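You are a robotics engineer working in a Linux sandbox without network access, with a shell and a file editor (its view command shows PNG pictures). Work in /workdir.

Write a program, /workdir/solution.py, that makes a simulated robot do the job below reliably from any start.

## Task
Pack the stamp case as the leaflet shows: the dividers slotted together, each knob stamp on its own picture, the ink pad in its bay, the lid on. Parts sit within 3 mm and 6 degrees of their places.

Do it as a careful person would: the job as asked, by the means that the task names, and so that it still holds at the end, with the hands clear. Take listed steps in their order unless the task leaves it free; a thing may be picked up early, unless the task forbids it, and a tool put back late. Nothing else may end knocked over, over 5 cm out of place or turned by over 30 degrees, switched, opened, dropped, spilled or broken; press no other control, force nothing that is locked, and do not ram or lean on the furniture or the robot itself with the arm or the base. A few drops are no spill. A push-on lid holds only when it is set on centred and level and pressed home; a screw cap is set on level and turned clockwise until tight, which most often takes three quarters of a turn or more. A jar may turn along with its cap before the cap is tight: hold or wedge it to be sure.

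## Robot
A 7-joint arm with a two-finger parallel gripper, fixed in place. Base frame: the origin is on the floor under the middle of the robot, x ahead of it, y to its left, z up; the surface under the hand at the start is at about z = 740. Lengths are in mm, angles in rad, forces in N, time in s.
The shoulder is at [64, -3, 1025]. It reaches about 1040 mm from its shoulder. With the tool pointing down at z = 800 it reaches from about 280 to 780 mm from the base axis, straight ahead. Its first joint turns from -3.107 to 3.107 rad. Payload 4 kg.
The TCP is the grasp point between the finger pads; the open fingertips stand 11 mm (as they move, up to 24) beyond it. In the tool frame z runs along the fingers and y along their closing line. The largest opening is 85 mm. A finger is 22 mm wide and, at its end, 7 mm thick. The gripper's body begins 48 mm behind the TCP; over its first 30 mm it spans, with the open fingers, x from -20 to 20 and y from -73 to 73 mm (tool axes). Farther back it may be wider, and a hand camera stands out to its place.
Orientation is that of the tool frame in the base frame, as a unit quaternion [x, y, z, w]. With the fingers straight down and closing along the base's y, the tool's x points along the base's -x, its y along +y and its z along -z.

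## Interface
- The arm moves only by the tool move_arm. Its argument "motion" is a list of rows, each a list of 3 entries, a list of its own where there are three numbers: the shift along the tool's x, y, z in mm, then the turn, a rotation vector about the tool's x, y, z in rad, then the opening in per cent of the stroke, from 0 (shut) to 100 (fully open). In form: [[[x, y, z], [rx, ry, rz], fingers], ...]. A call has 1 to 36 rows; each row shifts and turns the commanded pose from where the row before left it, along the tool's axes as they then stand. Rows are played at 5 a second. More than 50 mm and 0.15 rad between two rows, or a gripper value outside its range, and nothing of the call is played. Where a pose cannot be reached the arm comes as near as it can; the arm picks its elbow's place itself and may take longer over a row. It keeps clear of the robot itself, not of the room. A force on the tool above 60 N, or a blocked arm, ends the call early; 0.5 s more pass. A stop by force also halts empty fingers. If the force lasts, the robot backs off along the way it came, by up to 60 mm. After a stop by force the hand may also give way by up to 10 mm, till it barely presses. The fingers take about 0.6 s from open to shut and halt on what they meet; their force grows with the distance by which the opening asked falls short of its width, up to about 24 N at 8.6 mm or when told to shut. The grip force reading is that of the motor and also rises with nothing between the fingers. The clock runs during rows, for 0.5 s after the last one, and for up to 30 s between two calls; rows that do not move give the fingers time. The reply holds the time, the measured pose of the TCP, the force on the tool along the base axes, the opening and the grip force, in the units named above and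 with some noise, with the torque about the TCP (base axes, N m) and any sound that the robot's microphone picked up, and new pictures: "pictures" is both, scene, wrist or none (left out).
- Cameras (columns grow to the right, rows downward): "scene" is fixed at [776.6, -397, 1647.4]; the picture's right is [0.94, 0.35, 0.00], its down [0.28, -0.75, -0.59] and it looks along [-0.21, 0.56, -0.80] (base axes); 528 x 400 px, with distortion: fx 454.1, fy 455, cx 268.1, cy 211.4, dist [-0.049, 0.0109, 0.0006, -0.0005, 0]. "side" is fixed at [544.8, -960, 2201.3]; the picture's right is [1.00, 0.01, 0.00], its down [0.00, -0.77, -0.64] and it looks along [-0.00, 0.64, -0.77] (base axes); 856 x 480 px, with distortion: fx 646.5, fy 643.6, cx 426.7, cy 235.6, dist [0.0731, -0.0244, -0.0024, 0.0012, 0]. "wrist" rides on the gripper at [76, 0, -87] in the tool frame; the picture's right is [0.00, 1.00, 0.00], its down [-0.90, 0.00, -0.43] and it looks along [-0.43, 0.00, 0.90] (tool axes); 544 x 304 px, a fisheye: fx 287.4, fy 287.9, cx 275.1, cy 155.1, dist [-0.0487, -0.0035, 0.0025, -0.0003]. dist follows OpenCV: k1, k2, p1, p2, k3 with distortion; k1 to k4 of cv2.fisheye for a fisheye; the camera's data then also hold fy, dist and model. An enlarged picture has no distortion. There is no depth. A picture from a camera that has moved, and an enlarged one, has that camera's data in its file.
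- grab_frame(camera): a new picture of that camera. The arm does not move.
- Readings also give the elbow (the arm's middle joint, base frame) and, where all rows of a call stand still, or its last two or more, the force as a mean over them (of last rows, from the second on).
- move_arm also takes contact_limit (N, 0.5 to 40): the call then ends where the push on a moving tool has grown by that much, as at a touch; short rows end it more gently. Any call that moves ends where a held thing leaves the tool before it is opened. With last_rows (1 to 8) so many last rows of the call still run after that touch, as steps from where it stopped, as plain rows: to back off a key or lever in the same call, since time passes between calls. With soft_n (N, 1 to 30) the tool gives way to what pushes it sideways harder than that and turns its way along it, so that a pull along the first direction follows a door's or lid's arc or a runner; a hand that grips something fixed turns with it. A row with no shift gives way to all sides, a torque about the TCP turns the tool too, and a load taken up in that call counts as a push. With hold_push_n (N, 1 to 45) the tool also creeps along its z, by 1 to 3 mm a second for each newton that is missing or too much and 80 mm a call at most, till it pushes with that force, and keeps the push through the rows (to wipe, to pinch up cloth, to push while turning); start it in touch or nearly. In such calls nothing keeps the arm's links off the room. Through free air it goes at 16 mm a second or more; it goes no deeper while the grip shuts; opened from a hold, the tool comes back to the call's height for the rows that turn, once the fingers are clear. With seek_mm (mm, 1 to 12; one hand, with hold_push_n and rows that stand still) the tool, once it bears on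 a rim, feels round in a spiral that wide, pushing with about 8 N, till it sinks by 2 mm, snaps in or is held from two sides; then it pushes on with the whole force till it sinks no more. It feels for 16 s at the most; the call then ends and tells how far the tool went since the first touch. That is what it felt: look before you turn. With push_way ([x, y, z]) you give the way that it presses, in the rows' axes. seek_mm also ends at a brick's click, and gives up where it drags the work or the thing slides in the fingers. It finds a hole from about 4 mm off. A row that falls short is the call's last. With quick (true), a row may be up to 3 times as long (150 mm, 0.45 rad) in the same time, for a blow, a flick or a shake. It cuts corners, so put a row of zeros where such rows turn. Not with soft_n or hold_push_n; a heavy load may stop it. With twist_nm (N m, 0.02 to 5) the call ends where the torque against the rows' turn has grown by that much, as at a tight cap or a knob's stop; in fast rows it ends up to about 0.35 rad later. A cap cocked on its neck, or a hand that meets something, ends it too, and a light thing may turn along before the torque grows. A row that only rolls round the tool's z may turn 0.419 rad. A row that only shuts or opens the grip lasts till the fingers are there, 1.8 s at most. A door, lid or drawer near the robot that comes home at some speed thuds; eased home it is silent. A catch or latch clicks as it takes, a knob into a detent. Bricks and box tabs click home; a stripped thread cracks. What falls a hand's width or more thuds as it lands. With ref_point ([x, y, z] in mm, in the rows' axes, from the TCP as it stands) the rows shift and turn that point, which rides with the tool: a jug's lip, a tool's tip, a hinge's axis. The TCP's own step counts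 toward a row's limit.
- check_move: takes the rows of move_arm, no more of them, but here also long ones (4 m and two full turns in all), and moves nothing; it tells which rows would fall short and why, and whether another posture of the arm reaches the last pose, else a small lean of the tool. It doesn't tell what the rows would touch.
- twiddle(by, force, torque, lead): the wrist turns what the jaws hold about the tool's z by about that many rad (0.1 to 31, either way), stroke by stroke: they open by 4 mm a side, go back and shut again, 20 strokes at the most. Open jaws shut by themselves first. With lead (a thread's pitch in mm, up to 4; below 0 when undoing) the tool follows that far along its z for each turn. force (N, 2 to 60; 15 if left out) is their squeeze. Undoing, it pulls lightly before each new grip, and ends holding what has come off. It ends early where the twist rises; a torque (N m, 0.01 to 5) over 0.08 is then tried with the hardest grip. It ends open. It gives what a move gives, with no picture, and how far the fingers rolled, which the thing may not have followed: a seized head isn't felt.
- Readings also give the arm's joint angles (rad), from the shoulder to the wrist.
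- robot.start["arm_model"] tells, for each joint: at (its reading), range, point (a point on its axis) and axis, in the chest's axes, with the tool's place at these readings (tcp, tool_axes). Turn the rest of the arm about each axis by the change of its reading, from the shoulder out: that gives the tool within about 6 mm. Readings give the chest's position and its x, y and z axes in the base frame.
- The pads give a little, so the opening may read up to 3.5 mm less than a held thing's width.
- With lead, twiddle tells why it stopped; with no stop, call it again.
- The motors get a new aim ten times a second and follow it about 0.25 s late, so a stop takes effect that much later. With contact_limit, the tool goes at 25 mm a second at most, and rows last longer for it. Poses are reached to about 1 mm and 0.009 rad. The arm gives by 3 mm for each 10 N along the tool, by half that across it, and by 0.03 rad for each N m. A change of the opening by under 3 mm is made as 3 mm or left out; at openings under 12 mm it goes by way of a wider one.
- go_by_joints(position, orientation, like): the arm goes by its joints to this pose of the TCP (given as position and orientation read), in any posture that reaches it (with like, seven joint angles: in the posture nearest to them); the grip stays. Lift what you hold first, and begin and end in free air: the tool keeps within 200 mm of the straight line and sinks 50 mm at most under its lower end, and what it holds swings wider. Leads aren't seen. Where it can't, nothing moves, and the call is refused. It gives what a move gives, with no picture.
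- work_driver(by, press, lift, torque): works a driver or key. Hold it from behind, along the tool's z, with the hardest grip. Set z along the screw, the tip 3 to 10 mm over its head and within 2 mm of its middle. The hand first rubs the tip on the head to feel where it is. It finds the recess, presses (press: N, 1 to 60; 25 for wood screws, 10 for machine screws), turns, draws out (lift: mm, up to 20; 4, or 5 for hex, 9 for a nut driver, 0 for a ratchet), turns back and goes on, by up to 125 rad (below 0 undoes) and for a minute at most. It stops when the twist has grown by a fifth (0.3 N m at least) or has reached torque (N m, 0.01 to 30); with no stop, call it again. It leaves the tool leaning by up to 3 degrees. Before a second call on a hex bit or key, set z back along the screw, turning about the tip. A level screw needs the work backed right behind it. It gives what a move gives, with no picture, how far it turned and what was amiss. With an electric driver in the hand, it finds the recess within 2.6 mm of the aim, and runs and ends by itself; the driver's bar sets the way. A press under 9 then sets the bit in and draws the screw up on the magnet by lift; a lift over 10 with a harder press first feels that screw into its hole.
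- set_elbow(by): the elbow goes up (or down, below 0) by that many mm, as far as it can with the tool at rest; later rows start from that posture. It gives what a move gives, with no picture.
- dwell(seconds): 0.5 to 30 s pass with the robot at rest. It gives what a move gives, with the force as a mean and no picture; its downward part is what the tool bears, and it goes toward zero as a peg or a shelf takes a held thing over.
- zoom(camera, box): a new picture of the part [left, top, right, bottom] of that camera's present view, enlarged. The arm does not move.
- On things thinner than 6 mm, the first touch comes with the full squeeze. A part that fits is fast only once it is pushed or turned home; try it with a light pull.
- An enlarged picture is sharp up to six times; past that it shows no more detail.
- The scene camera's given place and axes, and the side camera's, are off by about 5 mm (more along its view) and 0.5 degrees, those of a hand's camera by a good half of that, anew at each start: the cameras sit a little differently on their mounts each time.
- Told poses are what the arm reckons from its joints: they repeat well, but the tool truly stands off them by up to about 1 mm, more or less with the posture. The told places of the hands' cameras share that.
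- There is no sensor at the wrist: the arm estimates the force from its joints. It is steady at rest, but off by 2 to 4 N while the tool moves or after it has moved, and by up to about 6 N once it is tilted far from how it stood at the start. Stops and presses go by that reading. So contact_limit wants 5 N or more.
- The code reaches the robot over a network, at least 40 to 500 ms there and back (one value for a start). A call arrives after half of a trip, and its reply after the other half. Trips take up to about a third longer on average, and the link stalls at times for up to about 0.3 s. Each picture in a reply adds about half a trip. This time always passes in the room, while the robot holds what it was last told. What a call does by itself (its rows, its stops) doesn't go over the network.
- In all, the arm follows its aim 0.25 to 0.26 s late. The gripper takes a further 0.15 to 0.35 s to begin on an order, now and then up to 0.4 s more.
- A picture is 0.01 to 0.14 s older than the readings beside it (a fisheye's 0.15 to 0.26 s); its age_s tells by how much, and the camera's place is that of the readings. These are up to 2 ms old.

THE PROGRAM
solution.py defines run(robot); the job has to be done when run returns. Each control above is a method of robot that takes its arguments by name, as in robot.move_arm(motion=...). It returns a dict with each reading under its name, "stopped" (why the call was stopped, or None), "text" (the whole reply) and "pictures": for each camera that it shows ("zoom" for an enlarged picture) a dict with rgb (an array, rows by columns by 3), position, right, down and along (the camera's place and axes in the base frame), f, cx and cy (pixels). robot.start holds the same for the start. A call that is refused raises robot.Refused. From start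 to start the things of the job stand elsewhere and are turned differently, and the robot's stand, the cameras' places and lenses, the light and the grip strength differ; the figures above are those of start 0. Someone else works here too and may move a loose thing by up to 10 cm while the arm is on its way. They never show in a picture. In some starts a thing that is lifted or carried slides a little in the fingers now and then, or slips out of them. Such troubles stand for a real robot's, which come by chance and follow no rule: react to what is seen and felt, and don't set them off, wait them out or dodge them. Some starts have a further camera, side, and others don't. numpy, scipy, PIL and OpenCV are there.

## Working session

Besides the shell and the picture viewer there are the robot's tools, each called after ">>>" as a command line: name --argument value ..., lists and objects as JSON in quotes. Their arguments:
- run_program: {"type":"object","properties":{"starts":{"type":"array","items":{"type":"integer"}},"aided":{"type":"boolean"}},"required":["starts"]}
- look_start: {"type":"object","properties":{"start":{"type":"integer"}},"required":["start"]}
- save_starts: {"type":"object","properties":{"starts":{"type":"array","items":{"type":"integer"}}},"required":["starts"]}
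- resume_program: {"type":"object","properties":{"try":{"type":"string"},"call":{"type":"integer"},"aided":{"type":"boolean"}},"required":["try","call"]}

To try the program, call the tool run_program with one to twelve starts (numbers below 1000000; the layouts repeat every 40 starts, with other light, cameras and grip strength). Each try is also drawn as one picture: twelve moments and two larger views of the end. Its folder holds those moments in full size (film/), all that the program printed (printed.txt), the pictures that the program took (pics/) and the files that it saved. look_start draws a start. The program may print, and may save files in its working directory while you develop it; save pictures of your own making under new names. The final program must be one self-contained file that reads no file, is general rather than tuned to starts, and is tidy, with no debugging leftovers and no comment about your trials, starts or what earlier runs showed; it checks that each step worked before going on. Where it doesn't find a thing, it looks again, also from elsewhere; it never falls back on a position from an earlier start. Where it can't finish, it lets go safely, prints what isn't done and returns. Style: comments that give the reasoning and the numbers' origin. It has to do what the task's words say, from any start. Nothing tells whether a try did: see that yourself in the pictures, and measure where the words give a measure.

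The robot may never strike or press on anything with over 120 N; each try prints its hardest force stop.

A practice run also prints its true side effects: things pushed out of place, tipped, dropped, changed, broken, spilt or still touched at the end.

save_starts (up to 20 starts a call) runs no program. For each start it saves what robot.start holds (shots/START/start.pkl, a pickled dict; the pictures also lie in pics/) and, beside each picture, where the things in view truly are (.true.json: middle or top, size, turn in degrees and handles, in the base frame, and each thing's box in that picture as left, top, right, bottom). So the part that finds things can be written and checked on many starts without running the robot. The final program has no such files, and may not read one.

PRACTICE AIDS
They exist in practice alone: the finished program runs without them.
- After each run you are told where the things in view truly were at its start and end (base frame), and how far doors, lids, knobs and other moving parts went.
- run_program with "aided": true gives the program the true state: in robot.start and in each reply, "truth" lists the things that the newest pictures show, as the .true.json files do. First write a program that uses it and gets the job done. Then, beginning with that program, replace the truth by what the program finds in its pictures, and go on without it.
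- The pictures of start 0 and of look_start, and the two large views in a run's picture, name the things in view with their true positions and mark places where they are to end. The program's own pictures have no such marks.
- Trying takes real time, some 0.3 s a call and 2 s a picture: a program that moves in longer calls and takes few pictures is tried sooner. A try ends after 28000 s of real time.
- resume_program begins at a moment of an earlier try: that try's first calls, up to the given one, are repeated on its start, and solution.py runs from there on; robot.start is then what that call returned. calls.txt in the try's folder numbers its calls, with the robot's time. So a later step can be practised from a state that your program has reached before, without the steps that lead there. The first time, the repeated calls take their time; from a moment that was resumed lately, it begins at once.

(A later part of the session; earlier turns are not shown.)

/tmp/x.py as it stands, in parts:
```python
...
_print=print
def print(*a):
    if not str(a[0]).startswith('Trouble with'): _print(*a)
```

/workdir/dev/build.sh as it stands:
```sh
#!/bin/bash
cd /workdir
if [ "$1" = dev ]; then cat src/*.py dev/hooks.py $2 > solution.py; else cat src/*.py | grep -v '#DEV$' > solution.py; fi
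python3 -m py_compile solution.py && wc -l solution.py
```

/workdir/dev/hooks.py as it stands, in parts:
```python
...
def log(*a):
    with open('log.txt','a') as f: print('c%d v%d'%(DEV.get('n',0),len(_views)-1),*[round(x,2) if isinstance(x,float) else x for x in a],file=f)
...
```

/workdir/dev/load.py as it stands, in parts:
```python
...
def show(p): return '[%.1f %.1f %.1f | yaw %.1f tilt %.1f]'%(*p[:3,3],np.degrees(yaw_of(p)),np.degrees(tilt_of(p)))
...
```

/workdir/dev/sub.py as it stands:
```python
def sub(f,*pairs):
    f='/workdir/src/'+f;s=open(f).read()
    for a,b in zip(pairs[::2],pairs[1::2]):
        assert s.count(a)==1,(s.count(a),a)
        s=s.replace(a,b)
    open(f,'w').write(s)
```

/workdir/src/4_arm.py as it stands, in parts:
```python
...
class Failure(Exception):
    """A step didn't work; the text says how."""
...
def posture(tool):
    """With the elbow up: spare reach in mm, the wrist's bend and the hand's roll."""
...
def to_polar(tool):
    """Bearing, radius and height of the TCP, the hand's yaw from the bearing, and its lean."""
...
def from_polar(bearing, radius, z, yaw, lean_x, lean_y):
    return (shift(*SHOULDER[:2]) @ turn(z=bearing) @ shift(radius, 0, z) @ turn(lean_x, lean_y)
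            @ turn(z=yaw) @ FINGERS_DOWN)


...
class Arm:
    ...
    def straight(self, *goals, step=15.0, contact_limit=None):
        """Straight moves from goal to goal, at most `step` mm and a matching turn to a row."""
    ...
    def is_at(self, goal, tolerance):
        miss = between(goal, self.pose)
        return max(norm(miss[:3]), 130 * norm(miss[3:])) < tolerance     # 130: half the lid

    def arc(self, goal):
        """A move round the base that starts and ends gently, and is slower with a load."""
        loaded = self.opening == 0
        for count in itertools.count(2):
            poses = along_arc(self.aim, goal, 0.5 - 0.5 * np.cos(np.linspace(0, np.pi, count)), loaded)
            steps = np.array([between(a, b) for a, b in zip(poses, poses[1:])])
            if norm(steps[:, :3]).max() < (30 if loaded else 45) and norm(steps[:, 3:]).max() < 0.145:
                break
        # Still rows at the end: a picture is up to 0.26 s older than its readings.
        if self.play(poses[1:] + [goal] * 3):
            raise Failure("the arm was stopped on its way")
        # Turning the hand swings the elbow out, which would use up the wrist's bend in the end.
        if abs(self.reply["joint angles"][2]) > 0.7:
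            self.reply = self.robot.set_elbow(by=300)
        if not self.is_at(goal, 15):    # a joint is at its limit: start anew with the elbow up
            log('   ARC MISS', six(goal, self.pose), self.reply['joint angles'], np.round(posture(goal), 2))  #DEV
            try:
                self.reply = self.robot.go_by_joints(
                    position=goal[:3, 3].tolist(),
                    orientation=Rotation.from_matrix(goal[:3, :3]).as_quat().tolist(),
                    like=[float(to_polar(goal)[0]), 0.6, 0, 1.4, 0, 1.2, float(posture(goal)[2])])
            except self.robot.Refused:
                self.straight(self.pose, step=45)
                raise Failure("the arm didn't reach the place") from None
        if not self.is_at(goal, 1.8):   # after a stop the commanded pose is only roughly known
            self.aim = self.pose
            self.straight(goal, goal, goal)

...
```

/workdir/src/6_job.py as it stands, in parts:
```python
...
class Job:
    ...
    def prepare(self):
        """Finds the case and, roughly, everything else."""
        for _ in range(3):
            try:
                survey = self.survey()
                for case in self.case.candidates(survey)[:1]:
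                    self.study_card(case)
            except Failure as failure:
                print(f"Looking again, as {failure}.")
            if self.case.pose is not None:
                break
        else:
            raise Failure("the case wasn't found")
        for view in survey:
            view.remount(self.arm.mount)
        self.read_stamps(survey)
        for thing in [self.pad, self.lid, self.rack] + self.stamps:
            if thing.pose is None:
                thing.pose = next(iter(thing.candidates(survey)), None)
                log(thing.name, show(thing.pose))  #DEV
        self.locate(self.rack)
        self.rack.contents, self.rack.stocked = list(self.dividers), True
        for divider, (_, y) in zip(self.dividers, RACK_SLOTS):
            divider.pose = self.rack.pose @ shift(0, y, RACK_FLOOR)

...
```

```bash
cd /workdir && cat src/5_kinds.py
```

```text
# ---------------------------------------------------------------------------- the things

class Thing:
    """Something on the table. `pose` is where it was last seen, or None."""

    distance = 260.0    # from where the camera sees all of it

    def __init__(self, name, shape, solids):
        self.name, self.shape, self.solids = name, shape, solids
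        self.others = []        # everything else on the table
        self.pose = None
        self.rough = False      # after a fall its pose is good for gripping, but not for packing
        self.lost_at = None     # where the hand was when it slipped out

    def corners(self, pose, margin=0.0):
        """The corners of the box round it; the lower ones are at the even indices."""
        low, high = np.min(self.solids, (0, 1)), np.max(self.solids, (0, 1))
        return carry(pose, list(itertools.product(*zip(low - margin, high + margin))))

    def lowest(self, pose):
        return self.corners(pose)[:, 2].min()

    def gap(self, a, b):
        """How far its corners go between two poses."""
        return norm(self.corners(a) - self.corners(b)).max()

    def neighbours(self):
        return [other for other in self.others if other.pose is not None]

    def blocked(self, points):
        """Which of the points lie inside other things."""
        inside = np.zeros(len(points), bool)
        for other in self.neighbours():
            if norm(other.pose[:3, 3] - points[0]) < 320:
                local = carry(inverse(other.pose), points)
                for low, high in other.solids:
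                    inside |= ((local > low) & (local < high)).all(1)
        return inside

    def new_edges(self, views):
        return [new_edges(view, [(other.shape, other.pose) for other in self.neighbours()])
                for view in views]

    def candidates(self, views):
        """Rough poses at which distant pictures seem to show it, the likeliest first."""
        raise NotImplementedError

    def refit(self, views, guess):
        """Its pose in close pictures if that is within some 10 mm of the guess, else None."""
        starts = [guess] + [slide_to_edges(views, self.shape, guess, reach) for reach in (5, 12)]
        fits = [fit(views, self.shape, fit(views, self.shape, start, reach=3)[0]) for start in starts]
        # Of two fits that are about as good, the one nearer to the guess is the likelier.
        pose, share = max(fits, key=lambda result: result[1] - 0.01 * apart(result[0], guess))
        log('      refit', self.name, share, show(pose), six(guess, pose), [round(float(f[1]), 2) for f in fits])  #DEV
        return pose if share > 0.55 else None

    def seen_at(self, pose):
        self.pose, self.lost_at = pose, None


class Holder(Thing):
    """The case or the rack. It stands level, and its contents go along if it is shifted."""

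    distance = 300.0

    def __init__(self, name, shape):
        super().__init__(name, shape, shape.solids)
        self.contents = []

    def seen_at(self, pose):
        for part in self.contents:
            part.pose = pose @ inverse(self.pose) @ part.pose
        self.pose = pose

    def give_up(self, part):
        self.contents = [other for other in self.contents if other is not part]


class Case(Holder):
    def __init__(self):
        super().__init__("case", CASE)

    def candidates(self, views):
        return search(views, CASE, RIM_Z, check_case)

    def refit(self, views, guess):
        shape = Shape([self.shape.edges], self.solids + [
            np.sort(carry(inverse(self.pose) @ part.pose, solid), 0)
            for part in self.contents for solid in part.solids])
        pose, share = fit(views, shape, slide_to_edges(views, shape, guess, 6), LEVEL)
        log('      refit', self.name, share, six(guess, pose))  #DEV
        return upright(pose) if share > 0.55 else None


class Rack(Holder):
    def __init__(self):
        super().__init__("rack", rack_shape([]))
        self.stocked = False    # until the contents are listed, all five dividers are in it

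    def filled_shape(self):
        places = [between(self.pose, divider.pose)[1] for divider in self.contents]
        return rack_shape([(length, y) for length, y in RACK_SLOTS
                           if not self.stocked or any(abs(y - place) < 5 for place in places)])

    def free_spot(self):
        """A place on the rails between the first two slots, clear of a divider in the second."""
        return self.pose @ shift(0, 57 if len(self.contents) > 3 else 49.5, RAIL_Z)

    def candidates(self, views):
        shape = self.filled_shape()
        return search(views, shape, shape.points[:, 2].max())

    def refit(self, views, guess):
        # From afar it looks much the same when it is turned round, or shifted by a slot.
        shape = self.filled_shape()
        guess = slide_to_edges(views, shape, guess, 6)
        pose, share = max((fit(views, shape, guess @ shift(y=y) @ way_round, LEVEL)
                           for y in (0, -33, 33) for way_round in (np.eye(4), HALF_TURN)),
                          key=lambda result: result[1] + 0.06 * (self.gap(result[0], guess) < 15))
        log('      refit', self.name, share, six(guess, pose))  #DEV
        return upright(pose) if share > 0.55 else None


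class Part(Thing):
    """A thing to pack. `homes` are its poses in the case's frame (two if it may go in either way
    round)."""

    play = 2.5          # how far from its home it may be seen, to be sure of the task's 3 mm
    aim = 0.7           # how closely it is lined up: about half of what its place takes in

    def __init__(self, name, shape, solids, homes):
        super().__init__(name, shape, solids)
        self.homes = homes
        self.origin = None      # where it stood before it was first lifted

    def rise(self, pose):
        """How far it has to be lifted to clear everything, even if it tips by 0.12 rad in the hand."""
        return SKYLINE + 0.12 * np.max(self.solids, (0, 1))[0] - self.lowest(pose)

    def is_at(self, place):
        off = between(place, self.pose)
        proud = (self.corners(self.pose) - self.corners(place))[:, 2].max()
        return norm(off[:2]) < self.play and abs(off[5]) < 0.07 and proud < Part.play

    def pinches(self):
        """The ways to hold it for packing: (tool axes at the fingertips in its frame, width)."""
        raise NotImplementedError

    def all_pinches(self):
        """Those, and others that do for moving it about."""
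        return self.pinches()

    def rests(self, grip, standing):
        """The attitudes in which it can be let go so that it ends standing, or else lying."""
        return [np.eye(4), HALF_TURN] if standing else []

    def way_in(self, grip, tries):
        """The poses through which it goes to its home after so many failed tries, in the home's
        frame. The first is 5 mm over the case's rim; the last presses it down."""
        aside = (0, 0.6, -0.6)[tries % 3]
        return [shift(0, aside, RIM_Z + 5 - self.homes[0][2, 3]), shift(0, aside, -1.5)]


def from_above(x, z, yaw):
    return shift(x, 0, z) @ turn(z=yaw) @ FINGERS_DOWN


class Divider(Part):
    aim = 0.45
    play = 4.0      # its ends are hidden, and only in its grooves can it be at the right height
    UPSIDE_DOWN = shift(z=DIVIDER_HEIGHT) @ turn(x=np.pi)

    def __init__(self, length, home):
        super().__init__("long divider" if length == LONG else "short divider",
                         divider_shape(length),
                         [block(length / 2, DIVIDER_THICK / 2, 0, DIVIDER_HEIGHT)],
                         [home, home @ HALF_TURN])
        self.length, self.face = length, divider_face(length)
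        self.slotted = False

    def pinches(self):
        # 70 mm from the end on the camera's side: that end stays in the picture, and the fingers
        # are between two slots. Their tips stay 7 mm over the floor.
        return [(from_above(side * (self.length / 2 - 70), 7, yaw), DIVIDER_THICK)
                for side, yaw in ((1, 0), (-1, np.pi))]

    def face_pinches(self):
        return [(from_above(x, 12, yaw), DIVIDER_THICK)
                for x in np.linspace(-0.45, 0.45, 13) * self.length for yaw in (0, np.pi)]

    def edge_pinches(self, places=(0, -5, 5), depths=(8,)):
        """Across its long edges, for when it lies flat. By default that is where it balances on a
        pad, with the fingertips well past it."""
        return [(shift(x, 0, DIVIDER_HEIGHT / 2) @ turn(x=side * np.pi / 2)
                 @ from_above(0, -depth, yaw), DIVIDER_HEIGHT)
                for x in places for depth in depths for side in (-1, 1) for yaw in (0, np.pi)]

    def all_pinches(self):
        return (self.edge_pinches(np.linspace(-0.45, 0.45, 13) * self.length, (8, 3.5))
                + [(self.UPSIDE_DOWN @ pinch, width) for pinch, width in self.face_pinches()])

    def rests(self, grip, standing):
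        # Flat, or upside down and leaning so far that it falls flat.
        return [turn(z=yaw) @ turn(x=side * roll) @ shift(z=-share * DIVIDER_HEIGHT)
                for yaw in (0, np.pi) for side in (-1, 1)
                for roll, share in ((np.pi / 2, 0.5), (2.5, 1)) if not standing]

    def way_in(self, grip, tries):
        """The grooves leave it only 0.7 mm of play lengthwise. So the end that the camera sees goes
        in first and is pushed against its groove's back; then the other end swings down."""
        side, aside = np.sign(grip[0, 0]), (0, 0.6, -0.6)[tries % 3]
        end = shift(x=side * self.length / 2)
        return [end @ shift(side * push, aside, z) @ turn(y=side * rise / self.length) @ inverse(end)
                for push, z, rise in ((-1, 31, 11), (-1, 20, 11), (0.8, 20, 11), (1.2, 20, 0),
                                      (0.3, 17, 0), (0.3, -2.5, 0))]

    def candidates(self, views):
        self.rough = True
        return self.face.find(self.new_edges(views))

    def slide_to_ends(self, views, pose):
        """Slides it along its length to where the wood's warm colour ends. Its long edges say
        nothing about that, and its ends are too short to draw the edge fit from afar."""
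        steps = np.arange(-12, 12, 0.2)
        merit = np.zeros(len(steps))
        for view, side in itertools.product(views, (-1, 1)):
            # Seen from beyond its end, the outline ends with the lower corner, else with the upper.
            beyond = side * carry(inverse(pose), view.eye)[0] > self.length / 2 + side * steps
            points = carry(pose, np.c_[side * self.length / 2 + steps, 0 * steps,
                                       np.where(beyond, CHAMFER, DIVIDER_HEIGHT - 1)])
            colours = np.log(view.colours(points) + 10)
            fall = -side * ndimage.gaussian_filter1d(colours[:, 0] - colours[:, 2], 3, order=1)
            merit += np.maximum(fall, 0) * view.sees(points)
        log('      ends', steps[merit.argmax()], merit.max() * 100)  #DEV
        return pose @ shift(x=steps[merit.argmax()]) if merit.max() > 0.02 else pose

    def refit(self, views, guess):
        if self.rough:
            merit, pose = self.face.climb(self.new_edges(views), [guess, guess @ self.UPSIDE_DOWN])
            log('      rough', merit, show(pose), six(guess, pose))  #DEV
            return pose if merit > 0.7 else None
        held = apart(views[0].tool, guess) < 55
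        pose = slide_to_edges(views, self.shape, guess, 1.5 if held else 5, lengthwise=0)
        pose, _ = fit(views, self.shape, pose, np.array([0.01, 3, 0.5, 0.002, 0.002, 0.05]))
        if not self.slotted:    # the grooves hide its ends
            pose = self.slide_to_ends(views, pose)
        level = fit(views, self.shape, pose, np.array([1, 3, 0.3, 0.002, 0.002, 0.05]), reach=1)
        free = fit(views, self.shape, pose, np.array([1, 3, 4, 0.02, 0.06, 0.05]))
        log('      refit', level[1], show(level[0]), six(guess, level[0]), 'free', free[1], six(level[0], free[0]))  #DEV
        # Seen edge on, its height shows only in its apparent thickness, to about 1.5 mm.
        pose, share = free if self.gap(free[0], level[0]) > 2.5 else level
        return pose if share > 0.6 else None


class Stamp(Part):
    distance = 170.0
    # These pictures look the same in so many positions. The lightning only nearly does: which way
    # up it is gets decided at its first reading, when no finger shades it.
    SYMMETRY = {"sun": 8, "blossom": 5, "diamond": 2, "lightning": 2}

    def __init__(self, cell, card):
        super().__init__(CELL_NAMES[cell] + " stamp", DISC,
                         [block(FOOT_RADIUS, 13, 0, 14), block(13, FOOT_RADIUS, 0, 14),
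                          block(HEAD_RADIUS, HEAD_RADIUS, 14, STAMP_HEIGHT)], [shift(*CELLS[cell])])
        self.cell, self.card = cell, card

    def lowest(self, pose):
        return carry(pose, np.vstack([circle(FOOT_RADIUS - 2, 0), circle(FOOT_RADIUS, 14),
                                      circle(HEAD_RADIUS, STAMP_HEIGHT)])[:, :3])[:, 2].min()

    def pinches(self):
        # The tips end just under the head: over the dividers, and with the disc in plain view.
        return [(from_above(0, 34, yaw), 2 * HEAD_RADIUS) for yaw in np.radians(range(0, 360, 15))]

    def all_pinches(self):
        return self.pinches() + [(shift(z=15) @ turn(z=yaw), 2 * FOOT_RADIUS)
                                 for yaw in np.radians(range(0, 360, 15))]

    def rests(self, grip, standing):
        # Its wide foot rights it from 0.35 rad with ease, and that spares the hand as much lean.
        return [turn(z=yaw) @ turn(*side * tilt * grip[:3, 1])
                for yaw in np.radians(range(0, 360, 45)) for side in (-1, 1)
                for tilt in ((0, 0.35) if standing else (1.4, 1.75, 2.4))]

    def candidates(self, views):
        self.rough = True
        poses = find_stamps([materials(view, self.card.white) for view in views],
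                            CELL_CHANNEL[self.cell])
        # This drops the other stamps of its colour, and the pad's inks.
        return [pose for pose in poses if not self.blocked(carry(pose, [HEAD]) - 8 * UP)[0]]

    def refit(self, views, guess):
        taken = []
        for view in views:      # the next picture is only taken if this one doesn't do
            taken.append(view)
            pose = read_stamps(view, self.card, (self.cell, guess)).get(self.cell)
            if pose is not None and tilt_of(pose) < 0.6:
                folds = 1 if self.rough else self.SYMMETRY.get(CELL_NAMES[self.cell], 1)
                angle, self.rough = yaw_of(inverse(pose) @ guess), False
                return pose @ turn(z=angle - wrap(folds * angle) / folds)
        if not self.rough:
            return None
        score = stamp_scorer([materials(view, self.card.white) for view in taken],
                             CELL_CHANNEL[self.cell])
        merit, pose = climb(score, guess, HEAD / 2, STAMP_SPREAD)
        log('      rough', merit, show(pose), six(guess, pose))  #DEV
        # Its turn is open; with its y axis level, one of the pinches is level too.
        return (pose @ turn(z=np.arctan2(pose[2, 1], pose[2, 0]))
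                if merit > 2.5 and tilt_of(pose) > 0.4 else None)


class Pad(Part):
    def __init__(self):
        super().__init__("ink pad", PAD, [block(*PAD_HALF, 0, PAD_HEIGHT)],
                         [shift(BAY_X, 0, BAY_Z) @ turn(z=np.pi / 2)])

    def pinches(self):
        # Its upper 14 mm stand out of the bay.
        return [(from_above(x, 12, yaw), 2 * PAD_HALF[1])
                for x in (0, -20, 20, -40, 40) for yaw in (0, np.pi)]

    def candidates(self, views):
        if self.origin is None:     # untouched, so it stands level
            yield from search(views, PAD, PAD_HEIGHT, check_pad)
        for pose in PAD_FACE.find(self.new_edges(views)):
            points = carry(pose, PAD.points)
            pose = check_pad(views[np.argmax([view.sees(points).sum() for view in views])], pose)
            if pose is not None:
                yield pose


class Lid(Part):
    distance, aim = 330.0, 1.0
    play = 15.0     # it hides the case, and only over the lip can it be at the right height

    def __init__(self):
        super().__init__("lid", LID, LID.solids, [shift(z=LID_Z), shift(z=LID_Z) @ HALF_TURN])

    def pinches(self):
        # By the handle's sides, or by its ends if the hand has to lean that way to reach it.
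        return [(from_above(0, LID_HEIGHT + 3, k * np.pi / 2), 2 * HANDLE_HALF[1 - k % 2])
                for k in range(4)]

    def way_in(self, grip, tries):
        """One corner goes down first, outside the lip, and is drawn against it: that lines up the
        opposite sides. Further tries draw it further, and the case slides along. The arm gives by
        some 0.5 mm for each newton, so the last pose presses it home with about 15 N."""
        corner, draw = shift(*LIP_HALF), 1.0 + 2 * min(tries, 2)
        return [corner @ shift(-inward, -inward, z)
                @ turn(-rise / LIP_HALF[1] / 2, rise / LIP_HALF[0] / 2) @ inverse(corner)
                for inward, z, rise in ((-3, 13.5, 7.5), (-3, 3.5, 7.5), (draw, 3.5, 7.5),
                                        (draw, 3.5, 0), (draw - 1, 2, 0), (draw - 1, -9, 0))]

    def covers(self, part):
        return (np.abs(between(self.pose, part.pose)[:2]) < np.add(CASE_HALF, 25)).all()

    def candidates(self, views):
        if self.origin is None:     # untouched, so it stands level
            yield from search(views, LID, LID_HEIGHT, check_lid)
        yield from LID_FACE.find(self.new_edges(views))
```

```bash
cd /workdir && cat runs/029_start26/log.txt; tail -12 runs/029_start26/printed.txt; cat dev/hooks.py; cat dev/ev.sh; python3 -c "
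import pickle
d=pickle.load(open('shots/26/start.pkl','rb'))
print({k:v for k,v in d.items() if k in ('position','orientation','joint angles','elbow')})
for n in range(40):
    d=pickle.load(open(f'shots/{n}/start.pkl','rb')); print(n,d['position'],d['joint angles'])
"
```

```text
Traceback (most recent call last):
  File "solution.py", line 2158, in run
    except Exception: log(_tb.format_exc());print(_tb.format_exc()[-600:])
                      ~~~^^^^^^^^^^^^^^^^^^
  File "solution.py", line 2138, in log
    with open('log.txt','a') as f: print('c%d v%d'%(DEV.get('n',0),len(_views)-1),*[round(x,2) if isinstance(x,float) else x for x in a],file=f)
                                   ~~~~~^^^^^^^^^^^^^^^^^^^^^^^^^^^^^^^^^^^^^^^^^^^^^^^^^^^^^^^^^^^^^^^^^^^^^^^^^^^^^^^^^^^^^^^^^^^^^^^^^^^^^^^^
TypeError: print() got an unexpected keyword argument 'file'

import pickle as _pk, traceback as _tb
np.set_printoptions(suppress=True,precision=2,linewidth=200)
DEV={};_views=[];_log=[]
def six(a,b): return '['+' '.join('%.1f'%v for v in between(a,b)[:3])+' |'+''.join(' %.0f'%(v*1e3) for v in between(a,b)[3:])+']'
def show(p): return None if p is None else '[%.1f %.1f %.1f | yaw %.1f tilt %.1f]'%(*p[:3,3],np.degrees(yaw_of(p)),np.degrees(tilt_of(p)))
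def log(*a):
    with open('log.txt','a') as f: print('c%d v%d'%(DEV.get('n',0),len(_views)-1),*[round(x,2) if isinstance(x,float) else x for x in a],file=f)
_vi=View.__init__
def _init(s,picture,mount,tool,opening):
    _views.append((dict(picture,rgb=cv2.imencode('.jpg',picture['rgb'],[1,97,cv2.IMWRITE_JPEG_SAMPLING_FACTOR,cv2.IMWRITE_JPEG_SAMPLING_FACTOR_444])[1]),mount,tool,opening));_vi(s,picture,mount,tool,opening)
View.__init__=_init
class _Count:
    def __init__(s,r): s._r=r
    def __getattr__(s,k):
        f=getattr(s._r,k)
        if k in('start','Refused'): return f
        def g(**kw):
            DEV['n']=DEV.get('n',0)+1;r=f(**kw)
            if r.get('truth'): DEV['truth']=r['truth']
            for l in r['text'].split('\n'):
                if 'sound' in l or 'heard' in l: log('   SOUND',l)
            return r
        return g
_run=run
def run(robot):
    try: _run(_Count(robot))
    except Exception: log(_tb.format_exc());print(_tb.format_exc()[-600:])
    _pk.dump(_views,open('views.pkl','wb'));_pk.dump(DEV.get('keep'),open('keep.pkl','wb'))
#!/bin/bash
# events of a run: ev.sh 029_start26
grep 'INJECT\|FAIL\|rough\|PARK\|topp\|STOP\|MISS\|SOUND\|SEARCH\|Error\|UNSEEN' /workdir/runs/$1/log.txt | sed 's/stopped in row/r/; s/the force on the tool changed by as much as was as[ke]*/touch/; s/the held thing left the tool; the commanded pose is/LEFT/; s/  */ /g' | grep -v 'FAIL.*slipped' | sed '/rough/s/\] \[.*/]/' | cut -c1-110
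{'position': [527.4, -27.1, 1026.0], 'orientation': [-0.001, 1.0, 0.0, 0.0], 'joint angles': [-0.707, 0.679, -1.216, 1.395, 0.632, 1.492, 2.667], 'elbow': [251.1, -176.1, 1356.1]}
0 [319.4, 352.7, 1033.2] [0.878, 0.326, -0.079, 1.506, 0.026, 1.309, 2.183]
1 [406.1, 243.1, 1100.6] [0.461, 0.272, -0.206, 1.37, 0.054, 1.504, 2.482]
2 [517.9, 161.7, 1010.9] [-0.084, 0.546, -0.712, 1.374, 0.354, 1.351, 2.51]
3 [358.7, 287.5, 998.3] [0.696, 0.302, -0.089, 1.658, 0.028, 1.182, 2.351]
4 [532.7, -111.5, 1013.6] [0.222, 0.506, 0.747, 1.407, -0.346, 1.361, -2.609]
5 [522.1, -151.3, 1033.9] [0.115, 0.489, 0.719, 1.353, -0.318, 1.415, -2.548]
6 [184.8, 402.0, 1091.1] [1.264, 0.258, -0.003, 1.41, 0.002, 1.471, 1.874]
7 [354.5, 293.1, 1094.8] [0.756, 0.246, -0.031, 1.415, 0.007, 1.478, 2.353]
8 [343.2, 268.4, 1061.2] [0.658, 0.204, -0.12, 1.581, 0.024, 1.36, 2.358]
9 [318.0, 332.1, 1049.0] [0.881, 0.278, -0.035, 1.522, 0.01, 1.344, 2.224]
10 [479.4, -9.0, 1021.2] [0.864, 0.649, 1.527, 1.623, -0.649, 1.504, -2.436]
11 [213.0, 439.0, 1007.0] [1.223, 0.405, -0.014, 1.473, 0.005, 1.265, 1.904]
12 [234.3, 396.0, 991.1] [1.059, 0.349, -0.131, 1.618, 0.051, 1.175, 1.939]
13 [149.9, 344.9, 1097.8] [1.309, 0.105, -0.003, 1.58, 0.0, 1.457, 1.829]
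14 [415.8, 139.4, 1047.8] [-0.401, 0.344, -1.047, 1.62, 0.3, 1.354, 2.456]
15 [223.1, 401.9, 991.7] [1.143, 0.349, -0.054, 1.611, 0.019, 1.183, 1.941]
16 [507.6, 281.0, 992.0] [0.436, 0.576, -0.218, 1.258, 0.122, 1.321, 2.492]
17 [497.8, 218.3, 992.5] [0.113, 0.538, -0.574, 1.403, 0.295, 1.286, 2.436]
18 [442.5, 125.8, 1069.9] [-0.445, 0.421, -1.133, 1.501, 0.38, 1.461, 2.445]
19 [423.8, 319.4, 1068.4] [0.672, 0.421, -0.075, 1.25, 0.03, 1.47, 2.398]
20 [390.9, 193.8, 1084.9] [0.017, 0.229, -0.646, 1.522, 0.136, 1.44, 2.475]
21 [414.9, 182.1, 1024.1] [-0.026, 0.309, -0.661, 1.634, 0.197, 1.265, 2.468]
22 [170.5, 405.9, 997.3] [1.306, 0.312, 0.003, 1.644, -0.002, 1.183, 1.84]
23 [366.0, 278.5, 1038.3] [0.637, 0.271, -0.131, 1.569, 0.037, 1.304, 2.368]
24 [382.4, 343.5, 1002.2] [0.726, 0.428, -0.133, 1.461, 0.058, 1.257, 2.278]
25 [428.8, -45.8, 1097.8] [0.942, 0.515, 1.714, 1.571, -0.511, 1.641, -2.388]
26 [527.4, -27.1, 1026.0] [-0.707, 0.679, -1.216, 1.395, 0.632, 1.492, 2.667]
27 [459.7, 13.4, 1032.7] [-0.735, 0.445, -1.127, 1.604, 0.408, 1.354, 2.697]
28 [474.9, -71.4, 1085.1] [0.227, 0.276, 0.548, 1.442, -0.143, 1.464, -2.822]
29 [532.9, -41.0, 1002.2] [0.412, 0.503, 0.799, 1.471, -0.365, 1.321, -2.726]
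30 [458.9, -13.1, 1029.3] [2.213, -0.897, 1.323, 1.665, 0.869, 1.703, 2.271]
31 [443.5, 103.4, 1099.1] [-0.555, 0.452, -1.279, 1.433, 0.431, 1.571, 2.447]
32 [423.0, 109.4, 1039.1] [-0.569, 0.419, -1.225, 1.648, 0.401, 1.361, 2.426]
33 [455.7, 60.4, 1084.7] [-0.597, 0.389, -1.096, 1.468, 0.346, 1.492, 2.646]
34 [279.0, 365.2, 1082.6] [1.033, 0.272, 0.009, 1.419, -0.003, 1.449, 2.117]
35 [320.6, 329.0, 1047.9] [0.869, 0.276, -0.038, 1.529, 0.01, 1.339, 2.236]
36 [542.9, -21.6, 1016.3] [0.349, 0.48, 0.637, 1.405, -0.286, 1.349, -2.845]
37 [74.4, 453.5, 1014.6] [1.501, 0.375, -0.051, 1.494, 0.019, 1.272, 1.588]
38 [179.8, 421.5, 1056.7] [1.293, 0.314, 0.002, 1.445, 0.0, 1.384, 1.85]
39 [472.3, -40.8, 1052.5] [2.149, -0.771, 1.457, 1.564, 0.768, 1.655, 2.485]
```

```bash
cd /workdir && sed -i 's/^def print(\*a):/def print(*a,**k):/; s/_print(\*a)$/_print(*a,**k)/' /tmp/x.py && tail -3 /tmp/x.py && cp /tmp/x.py dev/full_inject.py && cat > /tmp/y.py <<'E'

class _Spy:
    def __init__(s,r): s._r=r
    def __getattr__(s,k):
        f=getattr(s._r,k)
        if k in('start','Refused'): return f
        def g(**kw):
            r=f(**kw)
            if k!='zoom': log(k,len(kw.get('motion',[])),r['position'],r['joint angles'],r['stopped'],r['text'][:150].replace('\n',' ') if 'short' in r['text'] else '')
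            return r
        return g
def _run(robot):
    job=Job(_Spy(robot));arm=job.arm
    b=job.bearing+0.27*np.arange(-3,4)
    b=b[::-1] if to_polar(arm.aim)[0] > job.bearing else b
    log(to_polar(arm.aim),job.bearing,b)
    for x in b[:2]:
        g=from_polar(x,590,1060,0,0,-0.5);log('goal',show(g));arm.arc(g)
E
dev/build.sh dev /tmp/y.py
```

```text
_print=print
def print(*a,**k):
    if not str(a[0]).startswith('Trouble with'): _print(*a,**k)
2177 solution.py
```

>>> run_program --starts '[26,30,39]'

```text
start 26: the program ran to its end; ended at 17 s after 4 calls; force stops 0; side effects: none; picture: runs/030_start26/film.png
truly, at the start (base frame, mm): stamp case middle [558.0, 330.0, 762.0], turned -45.0 degrees; long divider middle [679.0, 42.0, 764.0], turned -45.0 degrees; long divider middle [702.0, 65.0, 764.0], turned -45.0 degrees; short divider middle [609.0, -28.0, 764.0], turned -45.0 degrees; short divider middle [632.0, -5.0, 764.0], turned -45.0 degrees; short divider middle [656.0, 19.0, 764.0], turned -45.0 degrees; sun knob stamp middle [174.0, 571.0, 770.0], turned 139.0 degrees; cloud knob stamp middle [307.0, 362.0, 772.0], turned -46.0 degrees; raindrop knob stamp middle [223.0, 478.0, 772.0], turned -31.0 degrees; lightning knob stamp middle [331.0, 466.0, 772.0], turned -62.0 degrees; clover knob stamp middle [418.0, 554.0, 772.0], turned -25.0 degrees; apple knob stamp middle [382.0, 415.0, 772.0], turned -35.0 degrees; spruce knob stamp middle [265.0, 414.0, 772.0], turned -38.0 degrees; blossom knob stamp middle [352.0, 599.0, 772.0], turned 14.0 degrees; note knob stamp middle [285.0, 646.0, 772.0], turned -90.0 degrees; diamond knob stamp middle [292.0, 540.0, 772.0], turned -24.0 degrees
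truly, at the end (base frame, mm): stamp case middle [558.0, 330.0, 762.0], turned -45.0 degrees; long divider middle [679.0, 42.0, 764.0], turned -45.0 degrees; long divider middle [702.0, 65.0, 764.0], turned -45.0 degrees; short divider middle [609.0, -28.0, 764.0], turned -45.0 degrees; short divider middle [632.0, -5.0, 764.0], turned -45.0 degrees; short divider middle [656.0, 19.0, 764.0], turned -45.0 degrees; sun knob stamp middle [174.0, 571.0, 770.0], turned 139.0 degrees; cloud knob stamp middle [307.0, 362.0, 772.0], turned -46.0 degrees; raindrop knob stamp middle [223.0, 478.0, 772.0], turned -31.0 degrees; lightning knob stamp middle [331.0, 466.0, 772.0], turned -62.0 degrees; clover knob stamp middle [418.0, 554.0, 772.0], turned -25.0 degrees; apple knob stamp middle [382.0, 415.0, 772.0], turned -35.0 degrees; spruce knob stamp middle [265.0, 414.0, 772.0], turned -38.0 degrees; blossom knob stamp middle [352.0, 599.0, 772.0], turned 14.0 degrees; note knob stamp middle [285.0, 646.0, 772.0], turned -90.0 degrees; diamond knob stamp middle [292.0, 540.0, 772.0], turned -24.0 degrees

start 30: the program ran to its end; ended at 18 s after 5 calls; force stops 0; side effects: none; picture: runs/030_start30/film.png
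truly, at the start (base frame, mm): stamp case middle [493.0, 380.0, 762.0], turned -45.0 degrees; long divider middle [615.0, 92.0, 764.0], turned -45.0 degrees; long divider middle [638.0, 115.0, 764.0], turned -45.0 degrees; short divider middle [545.0, 22.0, 764.0], turned -45.0 degrees; short divider middle [568.0, 46.0, 764.0], turned -45.0 degrees; short divider middle [591.0, 69.0, 764.0], turned -45.0 degrees; sun knob stamp middle [165.0, 618.0, 772.0], turned -51.0 degrees; cloud knob stamp middle [278.0, 367.0, 772.0], turned -18.0 degrees; raindrop knob stamp middle [338.0, 673.0, 772.0], turned -177.0 degrees; lightning knob stamp middle [139.0, 499.0, 772.0], turned -76.0 degrees; clover knob stamp middle [323.0, 582.0, 772.0], turned -113.0 degrees; apple knob stamp middle [380.0, 508.0, 772.0], turned -145.0 degrees; spruce knob stamp middle [225.0, 416.0, 772.0], turned -48.0 degrees; blossom knob stamp middle [256.0, 629.0, 772.0], turned 51.0 degrees; note knob stamp middle [280.0, 717.0, 772.0], turned -10.0 degrees; diamond knob stamp middle [293.0, 450.0, 772.0], turned 111.0 degrees
truly, at the end (base frame, mm): stamp case middle [493.0, 380.0, 762.0], turned -45.0 degrees; long divider middle [615.0, 92.0, 764.0], turned -45.0 degrees; long divider middle [638.0, 115.0, 764.0], turned -45.0 degrees; short divider middle [545.0, 22.0, 764.0], turned -45.0 degrees; short divider middle [568.0, 46.0, 764.0], turned -45.0 degrees; short divider middle [591.0, 69.0, 764.0], turned -45.0 degrees; sun knob stamp middle [165.0, 618.0, 772.0], turned -51.0 degrees; cloud knob stamp middle [278.0, 367.0, 772.0], turned -18.0 degrees; raindrop knob stamp middle [338.0, 673.0, 772.0], turned -177.0 degrees; lightning knob stamp middle [139.0, 499.0,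 772.0], turned -76.0 degrees; clover knob stamp middle [323.0, 582.0, 772.0], turned -113.0 degrees; apple knob stamp middle [380.0, 508.0, 772.0], turned -145.0 degrees; spruce knob stamp middle [225.0, 416.0, 772.0], turned -48.0 degrees; blossom knob stamp middle [256.0, 629.0, 772.0], turned 51.0 degrees; note knob stamp middle [280.0, 717.0, 772.0], turned -10.0 degrees; diamond knob stamp middle [293.0, 450.0, 772.0], turned 111.0 degrees

start 39: the program ran to its end; ended at 17 s after 4 calls; force stops 0; side effects: none; picture: runs/030_start39/film.png
truly, at the start (base frame, mm): stamp case middle [567.0, 302.0, 762.0], turned -45.0 degrees; long divider middle [689.0, 15.0, 764.0], turned -45.0 degrees; long divider middle [713.0, 38.0, 764.0], turned -45.0 degrees; short divider middle [619.0, -55.0, 764.0], turned -45.0 degrees; short divider middle [643.0, -32.0, 764.0], turned -45.0 degrees; short divider middle [666.0, -9.0, 764.0], turned -45.0 degrees; sun knob stamp middle [196.0, 480.0, 772.0], turned -130.0 degrees; cloud knob stamp middle [417.0, 449.0, 772.0], turned -45.0 degrees; raindrop knob stamp middle [235.0, 435.0, 772.0], turned -61.0 degrees; lightning knob stamp middle [328.0, 448.0, 772.0], turned -72.0 degrees; clover knob stamp middle [440.0, 554.0, 772.0], turned -178.0 degrees; apple knob stamp middle [392.0, 372.0, 772.0], turned 138.0 degrees; spruce knob stamp middle [286.0, 384.0, 772.0], turned -64.0 degrees; blossom knob stamp middle [362.0, 523.0, 772.0], turned -123.0 degrees; note knob stamp middle [366.0, 649.0, 772.0], turned 167.0 degrees; diamond knob stamp middle [502.0, 501.0, 772.0], turned -79.0 degrees
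truly, at the end (base frame, mm): stamp case middle [567.0, 302.0, 762.0], turned -45.0 degrees; long divider middle [689.0, 15.0, 764.0], turned -45.0 degrees; long divider middle [713.0, 38.0, 764.0], turned -45.0 degrees; short divider middle [619.0, -55.0, 764.0], turned -45.0 degrees; short divider middle [643.0, -32.0, 764.0], turned -45.0 degrees; short divider middle [666.0, -9.0, 764.0], turned -45.0 degrees; sun knob stamp middle [196.0, 480.0, 772.0], turned -130.0 degrees; cloud knob stamp middle [417.0, 449.0, 772.0], turned -45.0 degrees; raindrop knob stamp middle [235.0, 435.0, 772.0], turned -61.0 degrees; lightning knob stamp middle [328.0, 448.0, 772.0], turned -72.0 degrees; clover knob stamp middle [440.0, 554.0, 772.0], turned -178.0 degrees; apple knob stamp middle [392.0, 372.0, 772.0], turned 138.0 degrees; spruce knob stamp middle [286.0, 384.0, 772.0], turned -64.0 degrees; blossom knob stamp middle [362.0, 523.0, 772.0], turned -123.0 degrees; note knob stamp middle [366.0, 649.0, 772.0], turned 167.0 degrees; diamond knob stamp middle [502.0, 501.0, 772.0], turned -79.0 degrees
```

```bash
cd /workdir && for s in 26 30 39; do cat runs/030_start$s/log.txt | cut -c1-260; echo; done
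```

```text
c0 v-1 [  -0.06  468.18 1026.     -3.08    0.     -0.  ] 0.51 [-0.3  -0.03  0.24  0.51  0.78  1.05  1.32]
c0 v-1 goal [623.6 -174.6 1060.0 | yaw -17.2 tilt 151.4]
c1 v-1 move_arm 35 [556.4, -61.2, 1034.7] [-0.7, 1.23, -2.107, 1.415, 1.391, 2.047, 3.065] None time: 3.3 position: [556.4, -61.2, 1034.7] orientation: [-0.369, 0.927, -0.03, 0.06] contact_force: [0.1, 2.6, -1.5] wrist_torque: [-0.21, -0.07, 0.31
c2 v-1 set_elbow 0 [556.3, -60.9, 1035.1] [-0.698, 1.227, -2.105, 1.415, 1.389, 2.047, 3.063] None 
c2 v-1    ARC MISS [-97.9 -88.7 -25.1 | -369 -251 2062] [-0.698, 1.227, -2.105, 1.415, 1.389, 2.047, 3.063] [197.58   0.78  -0.  ]
c3 v-1 go_by_joints 0 [624.0, -174.6, 1060.7] [-0.564, 0.368, -0.377, 1.51, 0.229, 0.794, -0.173] None 
c3 v-1 goal [649.7 -18.0 1060.0 | yaw -1.7 tilt 151.4]
c4 v-1 move_arm 9 [649.5, -17.8, 1059.5] [-0.339, 0.377, -0.442, 1.511, 0.267, 0.796, -0.206] None 

c0 v-1 [  -0.03  399.12 1029.3    -3.11    0.     -0.  ] 0.75 [-0.06  0.21  0.48  0.75  1.02  1.29  1.56]
c0 v-1 goal [648.8 -37.4 1060.0 | yaw -3.6 tilt 151.4]
c1 v-1 move_arm 36 [517.1, -18.2, 1038.1] [2.409, -1.216, 0.962, 1.618, 1.283, 2.049, 3.065] None time: 3.6 position: [517.1, -18.2, 1038.1] orientation: [-0.464, 0.882, -0.04, 0.068] contact_force: [-0.1, 0.1, -0.8] wrist_torque: [-0.1, -0.03, 0.0
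c2 v-1 move_arm 1 [517.1, -18.3, 1038.3] [2.407, -1.215, 0.963, 1.618, 1.283, 2.049, 3.065] None 
c3 v-1 set_elbow 0 [517.1, -18.3, 1038.2] [2.407, -1.215, 0.963, 1.618, 1.283, 2.049, 3.065] None 
c3 v-1    ARC MISS [-126.9 -10.7 -44.5 | -359 -206 2089] [2.407, -1.215, 0.963, 1.618, 1.283, 2.049, 3.065] [197.58   0.78  -0.  ]
c4 v-1 go_by_joints 0 [648.9, -37.6, 1059.8] [0.227, 0.351, 0.414, 1.529, -0.234, 0.801, 0.19] None 
c4 v-1 goal [637.5 121.0 1060.0 | yaw 11.8 tilt 151.4]
c5 v-1 move_arm 9 [637.5, 121.1, 1059.5] [0.419, 0.344, 0.302, 1.529, -0.175, 0.791, 0.14] None 

c0 v-1 [  -0.1   414.31 1052.5    -3.04    0.     -0.  ] 0.45 [-0.36 -0.09  0.18  0.45  0.72  0.99  1.26]
c0 v-1 goal [611.5 -209.8 1060.0 | yaw -20.8 tilt 151.4]
c1 v-1 move_arm 34 [516.7, -79.6, 1054.1] [2.279, -1.176, 0.981, 1.548, 1.265, 2.049, 3.058] None time: 3.3 position: [516.7, -79.6, 1054.1] orientation: [-0.38, 0.922, -0.037, 0.062] contact_force: [0.9, 0.1, 0.2] wrist_torque: [0.0, 0.15, -0.04] 
c2 v-1 set_elbow 0 [516.6, -79.4, 1054.5] [2.279, -1.175, 0.983, 1.548, 1.264, 2.049, 3.058] None 
c2 v-1    ARC MISS [-121.1 -88.1 -59.9 | -340 -256 1980] [2.279, -1.175, 0.983, 1.548, 1.264, 2.049, 3.058] [197.58   0.78   0.  ]
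c3 v-1 go_by_joints 0 [611.4, -210.1, 1060.2] [-0.08, 0.349, 0.403, 1.531, -0.229, 0.798, 0.185] None 
c3 v-1 goal [647.4 -55.1 1060.0 | yaw -5.4 tilt 151.4]
c4 v-1 move_arm 9 [647.6, -54.9, 1059.9] [0.115, 0.342, 0.297, 1.531, -0.171, 0.785, 0.138] None 
```

```bash
cd /workdir && cat dev/sub.py && python3 - <<'E'
exec(open('dev/sub.py').read())
sub('4_arm.py','''            try:
                self.reply = self.robot.go_by_joints(
                    position=goal[:3, 3].tolist(),
                    orientation=Rotation.from_matrix(goal[:3, :3]).as_quat().tolist(),
                    like=[float(to_polar(goal)[0]), 0.6, 0, 1.4, 0, 1.2, float(posture(goal)[2])])
            except self.robot.Refused:
                self.straight(self.pose, step=45)
                raise Failure("the arm didn't reach the place") from None
''','''            self.unwind(goal)
''','''        if not self.is_at(goal, 15):    # a joint is at its limit: start anew with the elbow up
''','''        if not self.is_at(goal, 15):    # a joint is at its limit
''','''    def arc(self, goal):
''','''    def unwind(self, goal):
        """Goes to a pose by the joints, to end with the elbow up and the hand off its limits."""
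        try:
            self.reply = self.robot.go_by_joints(
                position=goal[:3, 3].tolist(),
                orientation=Rotation.from_matrix(goal[:3, :3]).as_quat().tolist(),
                like=[float(to_polar(goal)[0]), 0.6, 0, 1.4, 0, 1.2, float(posture(goal)[2])])
        except self.robot.Refused:
            self.straight(self.pose, step=45)
            raise Failure("the arm didn't reach the place") from None
        self.aim = goal

    def arc(self, goal):
''')
sub('6_job.py','''            try:
                survey = self.survey()
''','''            try:
                self.arm.unwind(from_polar(to_polar(self.arm.aim)[0], 530, 1060, 0, 0, -0.3))
                survey = self.survey()
''')
E
dev/build.sh dev /tmp/x.py
```

```text
def sub(f,*pairs):
    f='/workdir/src/'+f;s=open(f).read()
    for a,b in zip(pairs[::2],pairs[1::2]):
        assert s.count(a)==1,(s.count(a),a)
        s=s.replace(a,b)
    open(f,'w').write(s)
2199 solution.py
```

>>> run_program --starts '[26,27]'

```text
start 26: the program ran to its end; ended at 4317 s after 2258 calls; force stops 0; side effects: none; picture: runs/031_start26/film.png
truly, at the start (base frame, mm): stamp case middle [558.0, 330.0, 762.0], turned -45.0 degrees; long divider middle [679.0, 42.0, 764.0], turned -45.0 degrees; long divider middle [702.0, 65.0, 764.0], turned -45.0 degrees; short divider middle [609.0, -28.0, 764.0], turned -45.0 degrees; short divider middle [632.0, -5.0, 764.0], turned -45.0 degrees; short divider middle [656.0, 19.0, 764.0], turned -45.0 degrees; sun knob stamp middle [174.0, 571.0, 770.0], turned 139.0 degrees; cloud knob stamp middle [307.0, 362.0, 772.0], turned -46.0 degrees; raindrop knob stamp middle [223.0, 478.0, 772.0], turned -31.0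 degrees; lightning knob stamp middle [331.0, 466.0, 772.0], turned -62.0 degrees; clover knob stamp middle [418.0, 554.0, 772.0], turned -25.0 degrees; apple knob stamp middle [382.0, 415.0, 772.0], turned -35.0 degrees; spruce knob stamp middle [265.0, 414.0, 772.0], turned -38.0 degrees; blossom knob stamp middle [352.0, 599.0, 772.0], turned 14.0 degrees; note knob stamp middle [285.0, 646.0, 772.0], turned -90.0 degrees; diamond knob stamp middle [292.0, 540.0, 772.0], turned -24.0 degrees
truly, at the end (base frame, mm): stamp case middle [556.0, 331.0, 762.0], turned -45.0 degrees; long divider middle [521.0, 334.0, 765.0], turned 135.0 degrees; long divider middle [554.0, 367.0, 765.0], turned -45.0 degrees; short divider middle [570.0, 317.0, 765.0], turned -135.0 degrees; short divider middle [538.0, 350.0, 765.0], turned -135.0 degrees; short divider middle [505.0, 383.0, 765.0], turned 45.0 degrees; sun knob stamp middle [522.0, 431.0, 777.0], turned -46.0 degrees; cloud knob stamp middle [554.0, 399.0, 777.0], turned -45.0 degrees; raindrop knob stamp middle [586.0, 366.0, 777.0], turned -45.0 degrees; lightning knob stamp middle [619.0, 333.0, 777.0], turned -45.0 degrees; clover knob stamp middle [489.0, 399.0, 777.0], turned -46.0 degrees; apple knob stamp middle [521.0, 366.0, 777.0], turned -46.0 degrees; spruce knob stamp middle [552.0, 333.0, 777.0], turned -45.0 degrees; blossom knob stamp middle [586.0, 301.0, 777.0], turned 170.0 degrees; note knob stamp middle [457.0, 367.0, 777.0], turned -44.0 degrees; diamond knob stamp middle [488.0, 335.0, 777.0], turned -47.0 degrees
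GiveUp
missing ['lid']

start 27: the program ran to its end; ended at 3161 s after 1378 calls; force stops 0; side effects: none; picture: runs/031_start27/film.png
truly, at the start (base frame, mm): stamp case middle [499.0, 378.0, 762.0], turned -45.0 degrees; long divider middle [621.0, 91.0, 764.0], turned -45.0 degrees; long divider middle [644.0, 114.0, 764.0], turned -45.0 degrees; short divider middle [551.0, 21.0, 764.0], turned -45.0 degrees; short divider middle [574.0, 44.0, 764.0], turned -45.0 degrees; short divider middle [598.0, 67.0, 764.0], turned -45.0 degrees; sun knob stamp middle [265.0, 723.0, 772.0], turned -62.0 degrees; cloud knob stamp middle [298.0, 384.0, 772.0], turned -171.0 degrees; raindrop knob stamp middle [356.0, 513.0, 772.0], turned 132.0 degrees; lightning knob stamp middle [152.0, 504.0, 772.0], turned -80.0 degrees; clover knob stamp middle [366.0, 643.0, 772.0], turned -49.0 degrees; apple knob stamp middle [322.0, 462.0, 772.0], turned -35.0 degrees; spruce knob stamp middle [238.0, 482.0, 772.0], turned 137.0 degrees; blossom knob stamp middle [274.0, 617.0, 772.0], turned -51.0 degrees; note knob stamp middle [163.0, 367.0, 770.0], turned 0.0 degrees; diamond knob stamp middle [189.0, 607.0, 772.0], turned 11.0 degrees
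truly, at the end (base frame, mm): stamp case middle [499.0, 381.0, 762.0], turned -45.0 degrees; long divider middle [464.0, 384.0, 765.0], turned 135.0 degrees; long divider middle [497.0, 416.0, 765.0], turned 135.0 degrees; short divider middle [513.0, 367.0, 765.0], turned -135.0 degrees; short divider middle [480.0, 400.0, 765.0], turned -135.0 degrees; short divider middle [448.0, 433.0, 765.0], turned -135.0 degrees; sun knob stamp middle [465.0, 482.0, 777.0], turned -45.0 degrees; cloud knob stamp middle [497.0, 449.0, 777.0], turned -45.0 degrees; raindrop knob stamp middle [529.0, 416.0, 777.0], turned -45.0 degrees; lightning knob stamp middle [562.0, 383.0, 777.0], turned -45.0 degrees; clover knob stamp middle [431.0, 449.0, 777.0], turned -46.0 degrees; apple knob stamp middle [463.0, 416.0, 777.0], turned -44.0 degrees; spruce knob stamp middle [497.0, 383.0, 777.0], turned -44.0 degrees; blossom knob stamp middle [529.0, 352.0, 777.0], turned 170.0 degrees; note knob stamp middle [398.0, 417.0, 777.0], turned -45.0 degrees; diamond knob stamp middle [431.0, 383.0, 777.0], turned -45.0 degrees
GiveUp
missing ['crown stamp', 'arrow stamp', 'ink pad', 'lid']
```

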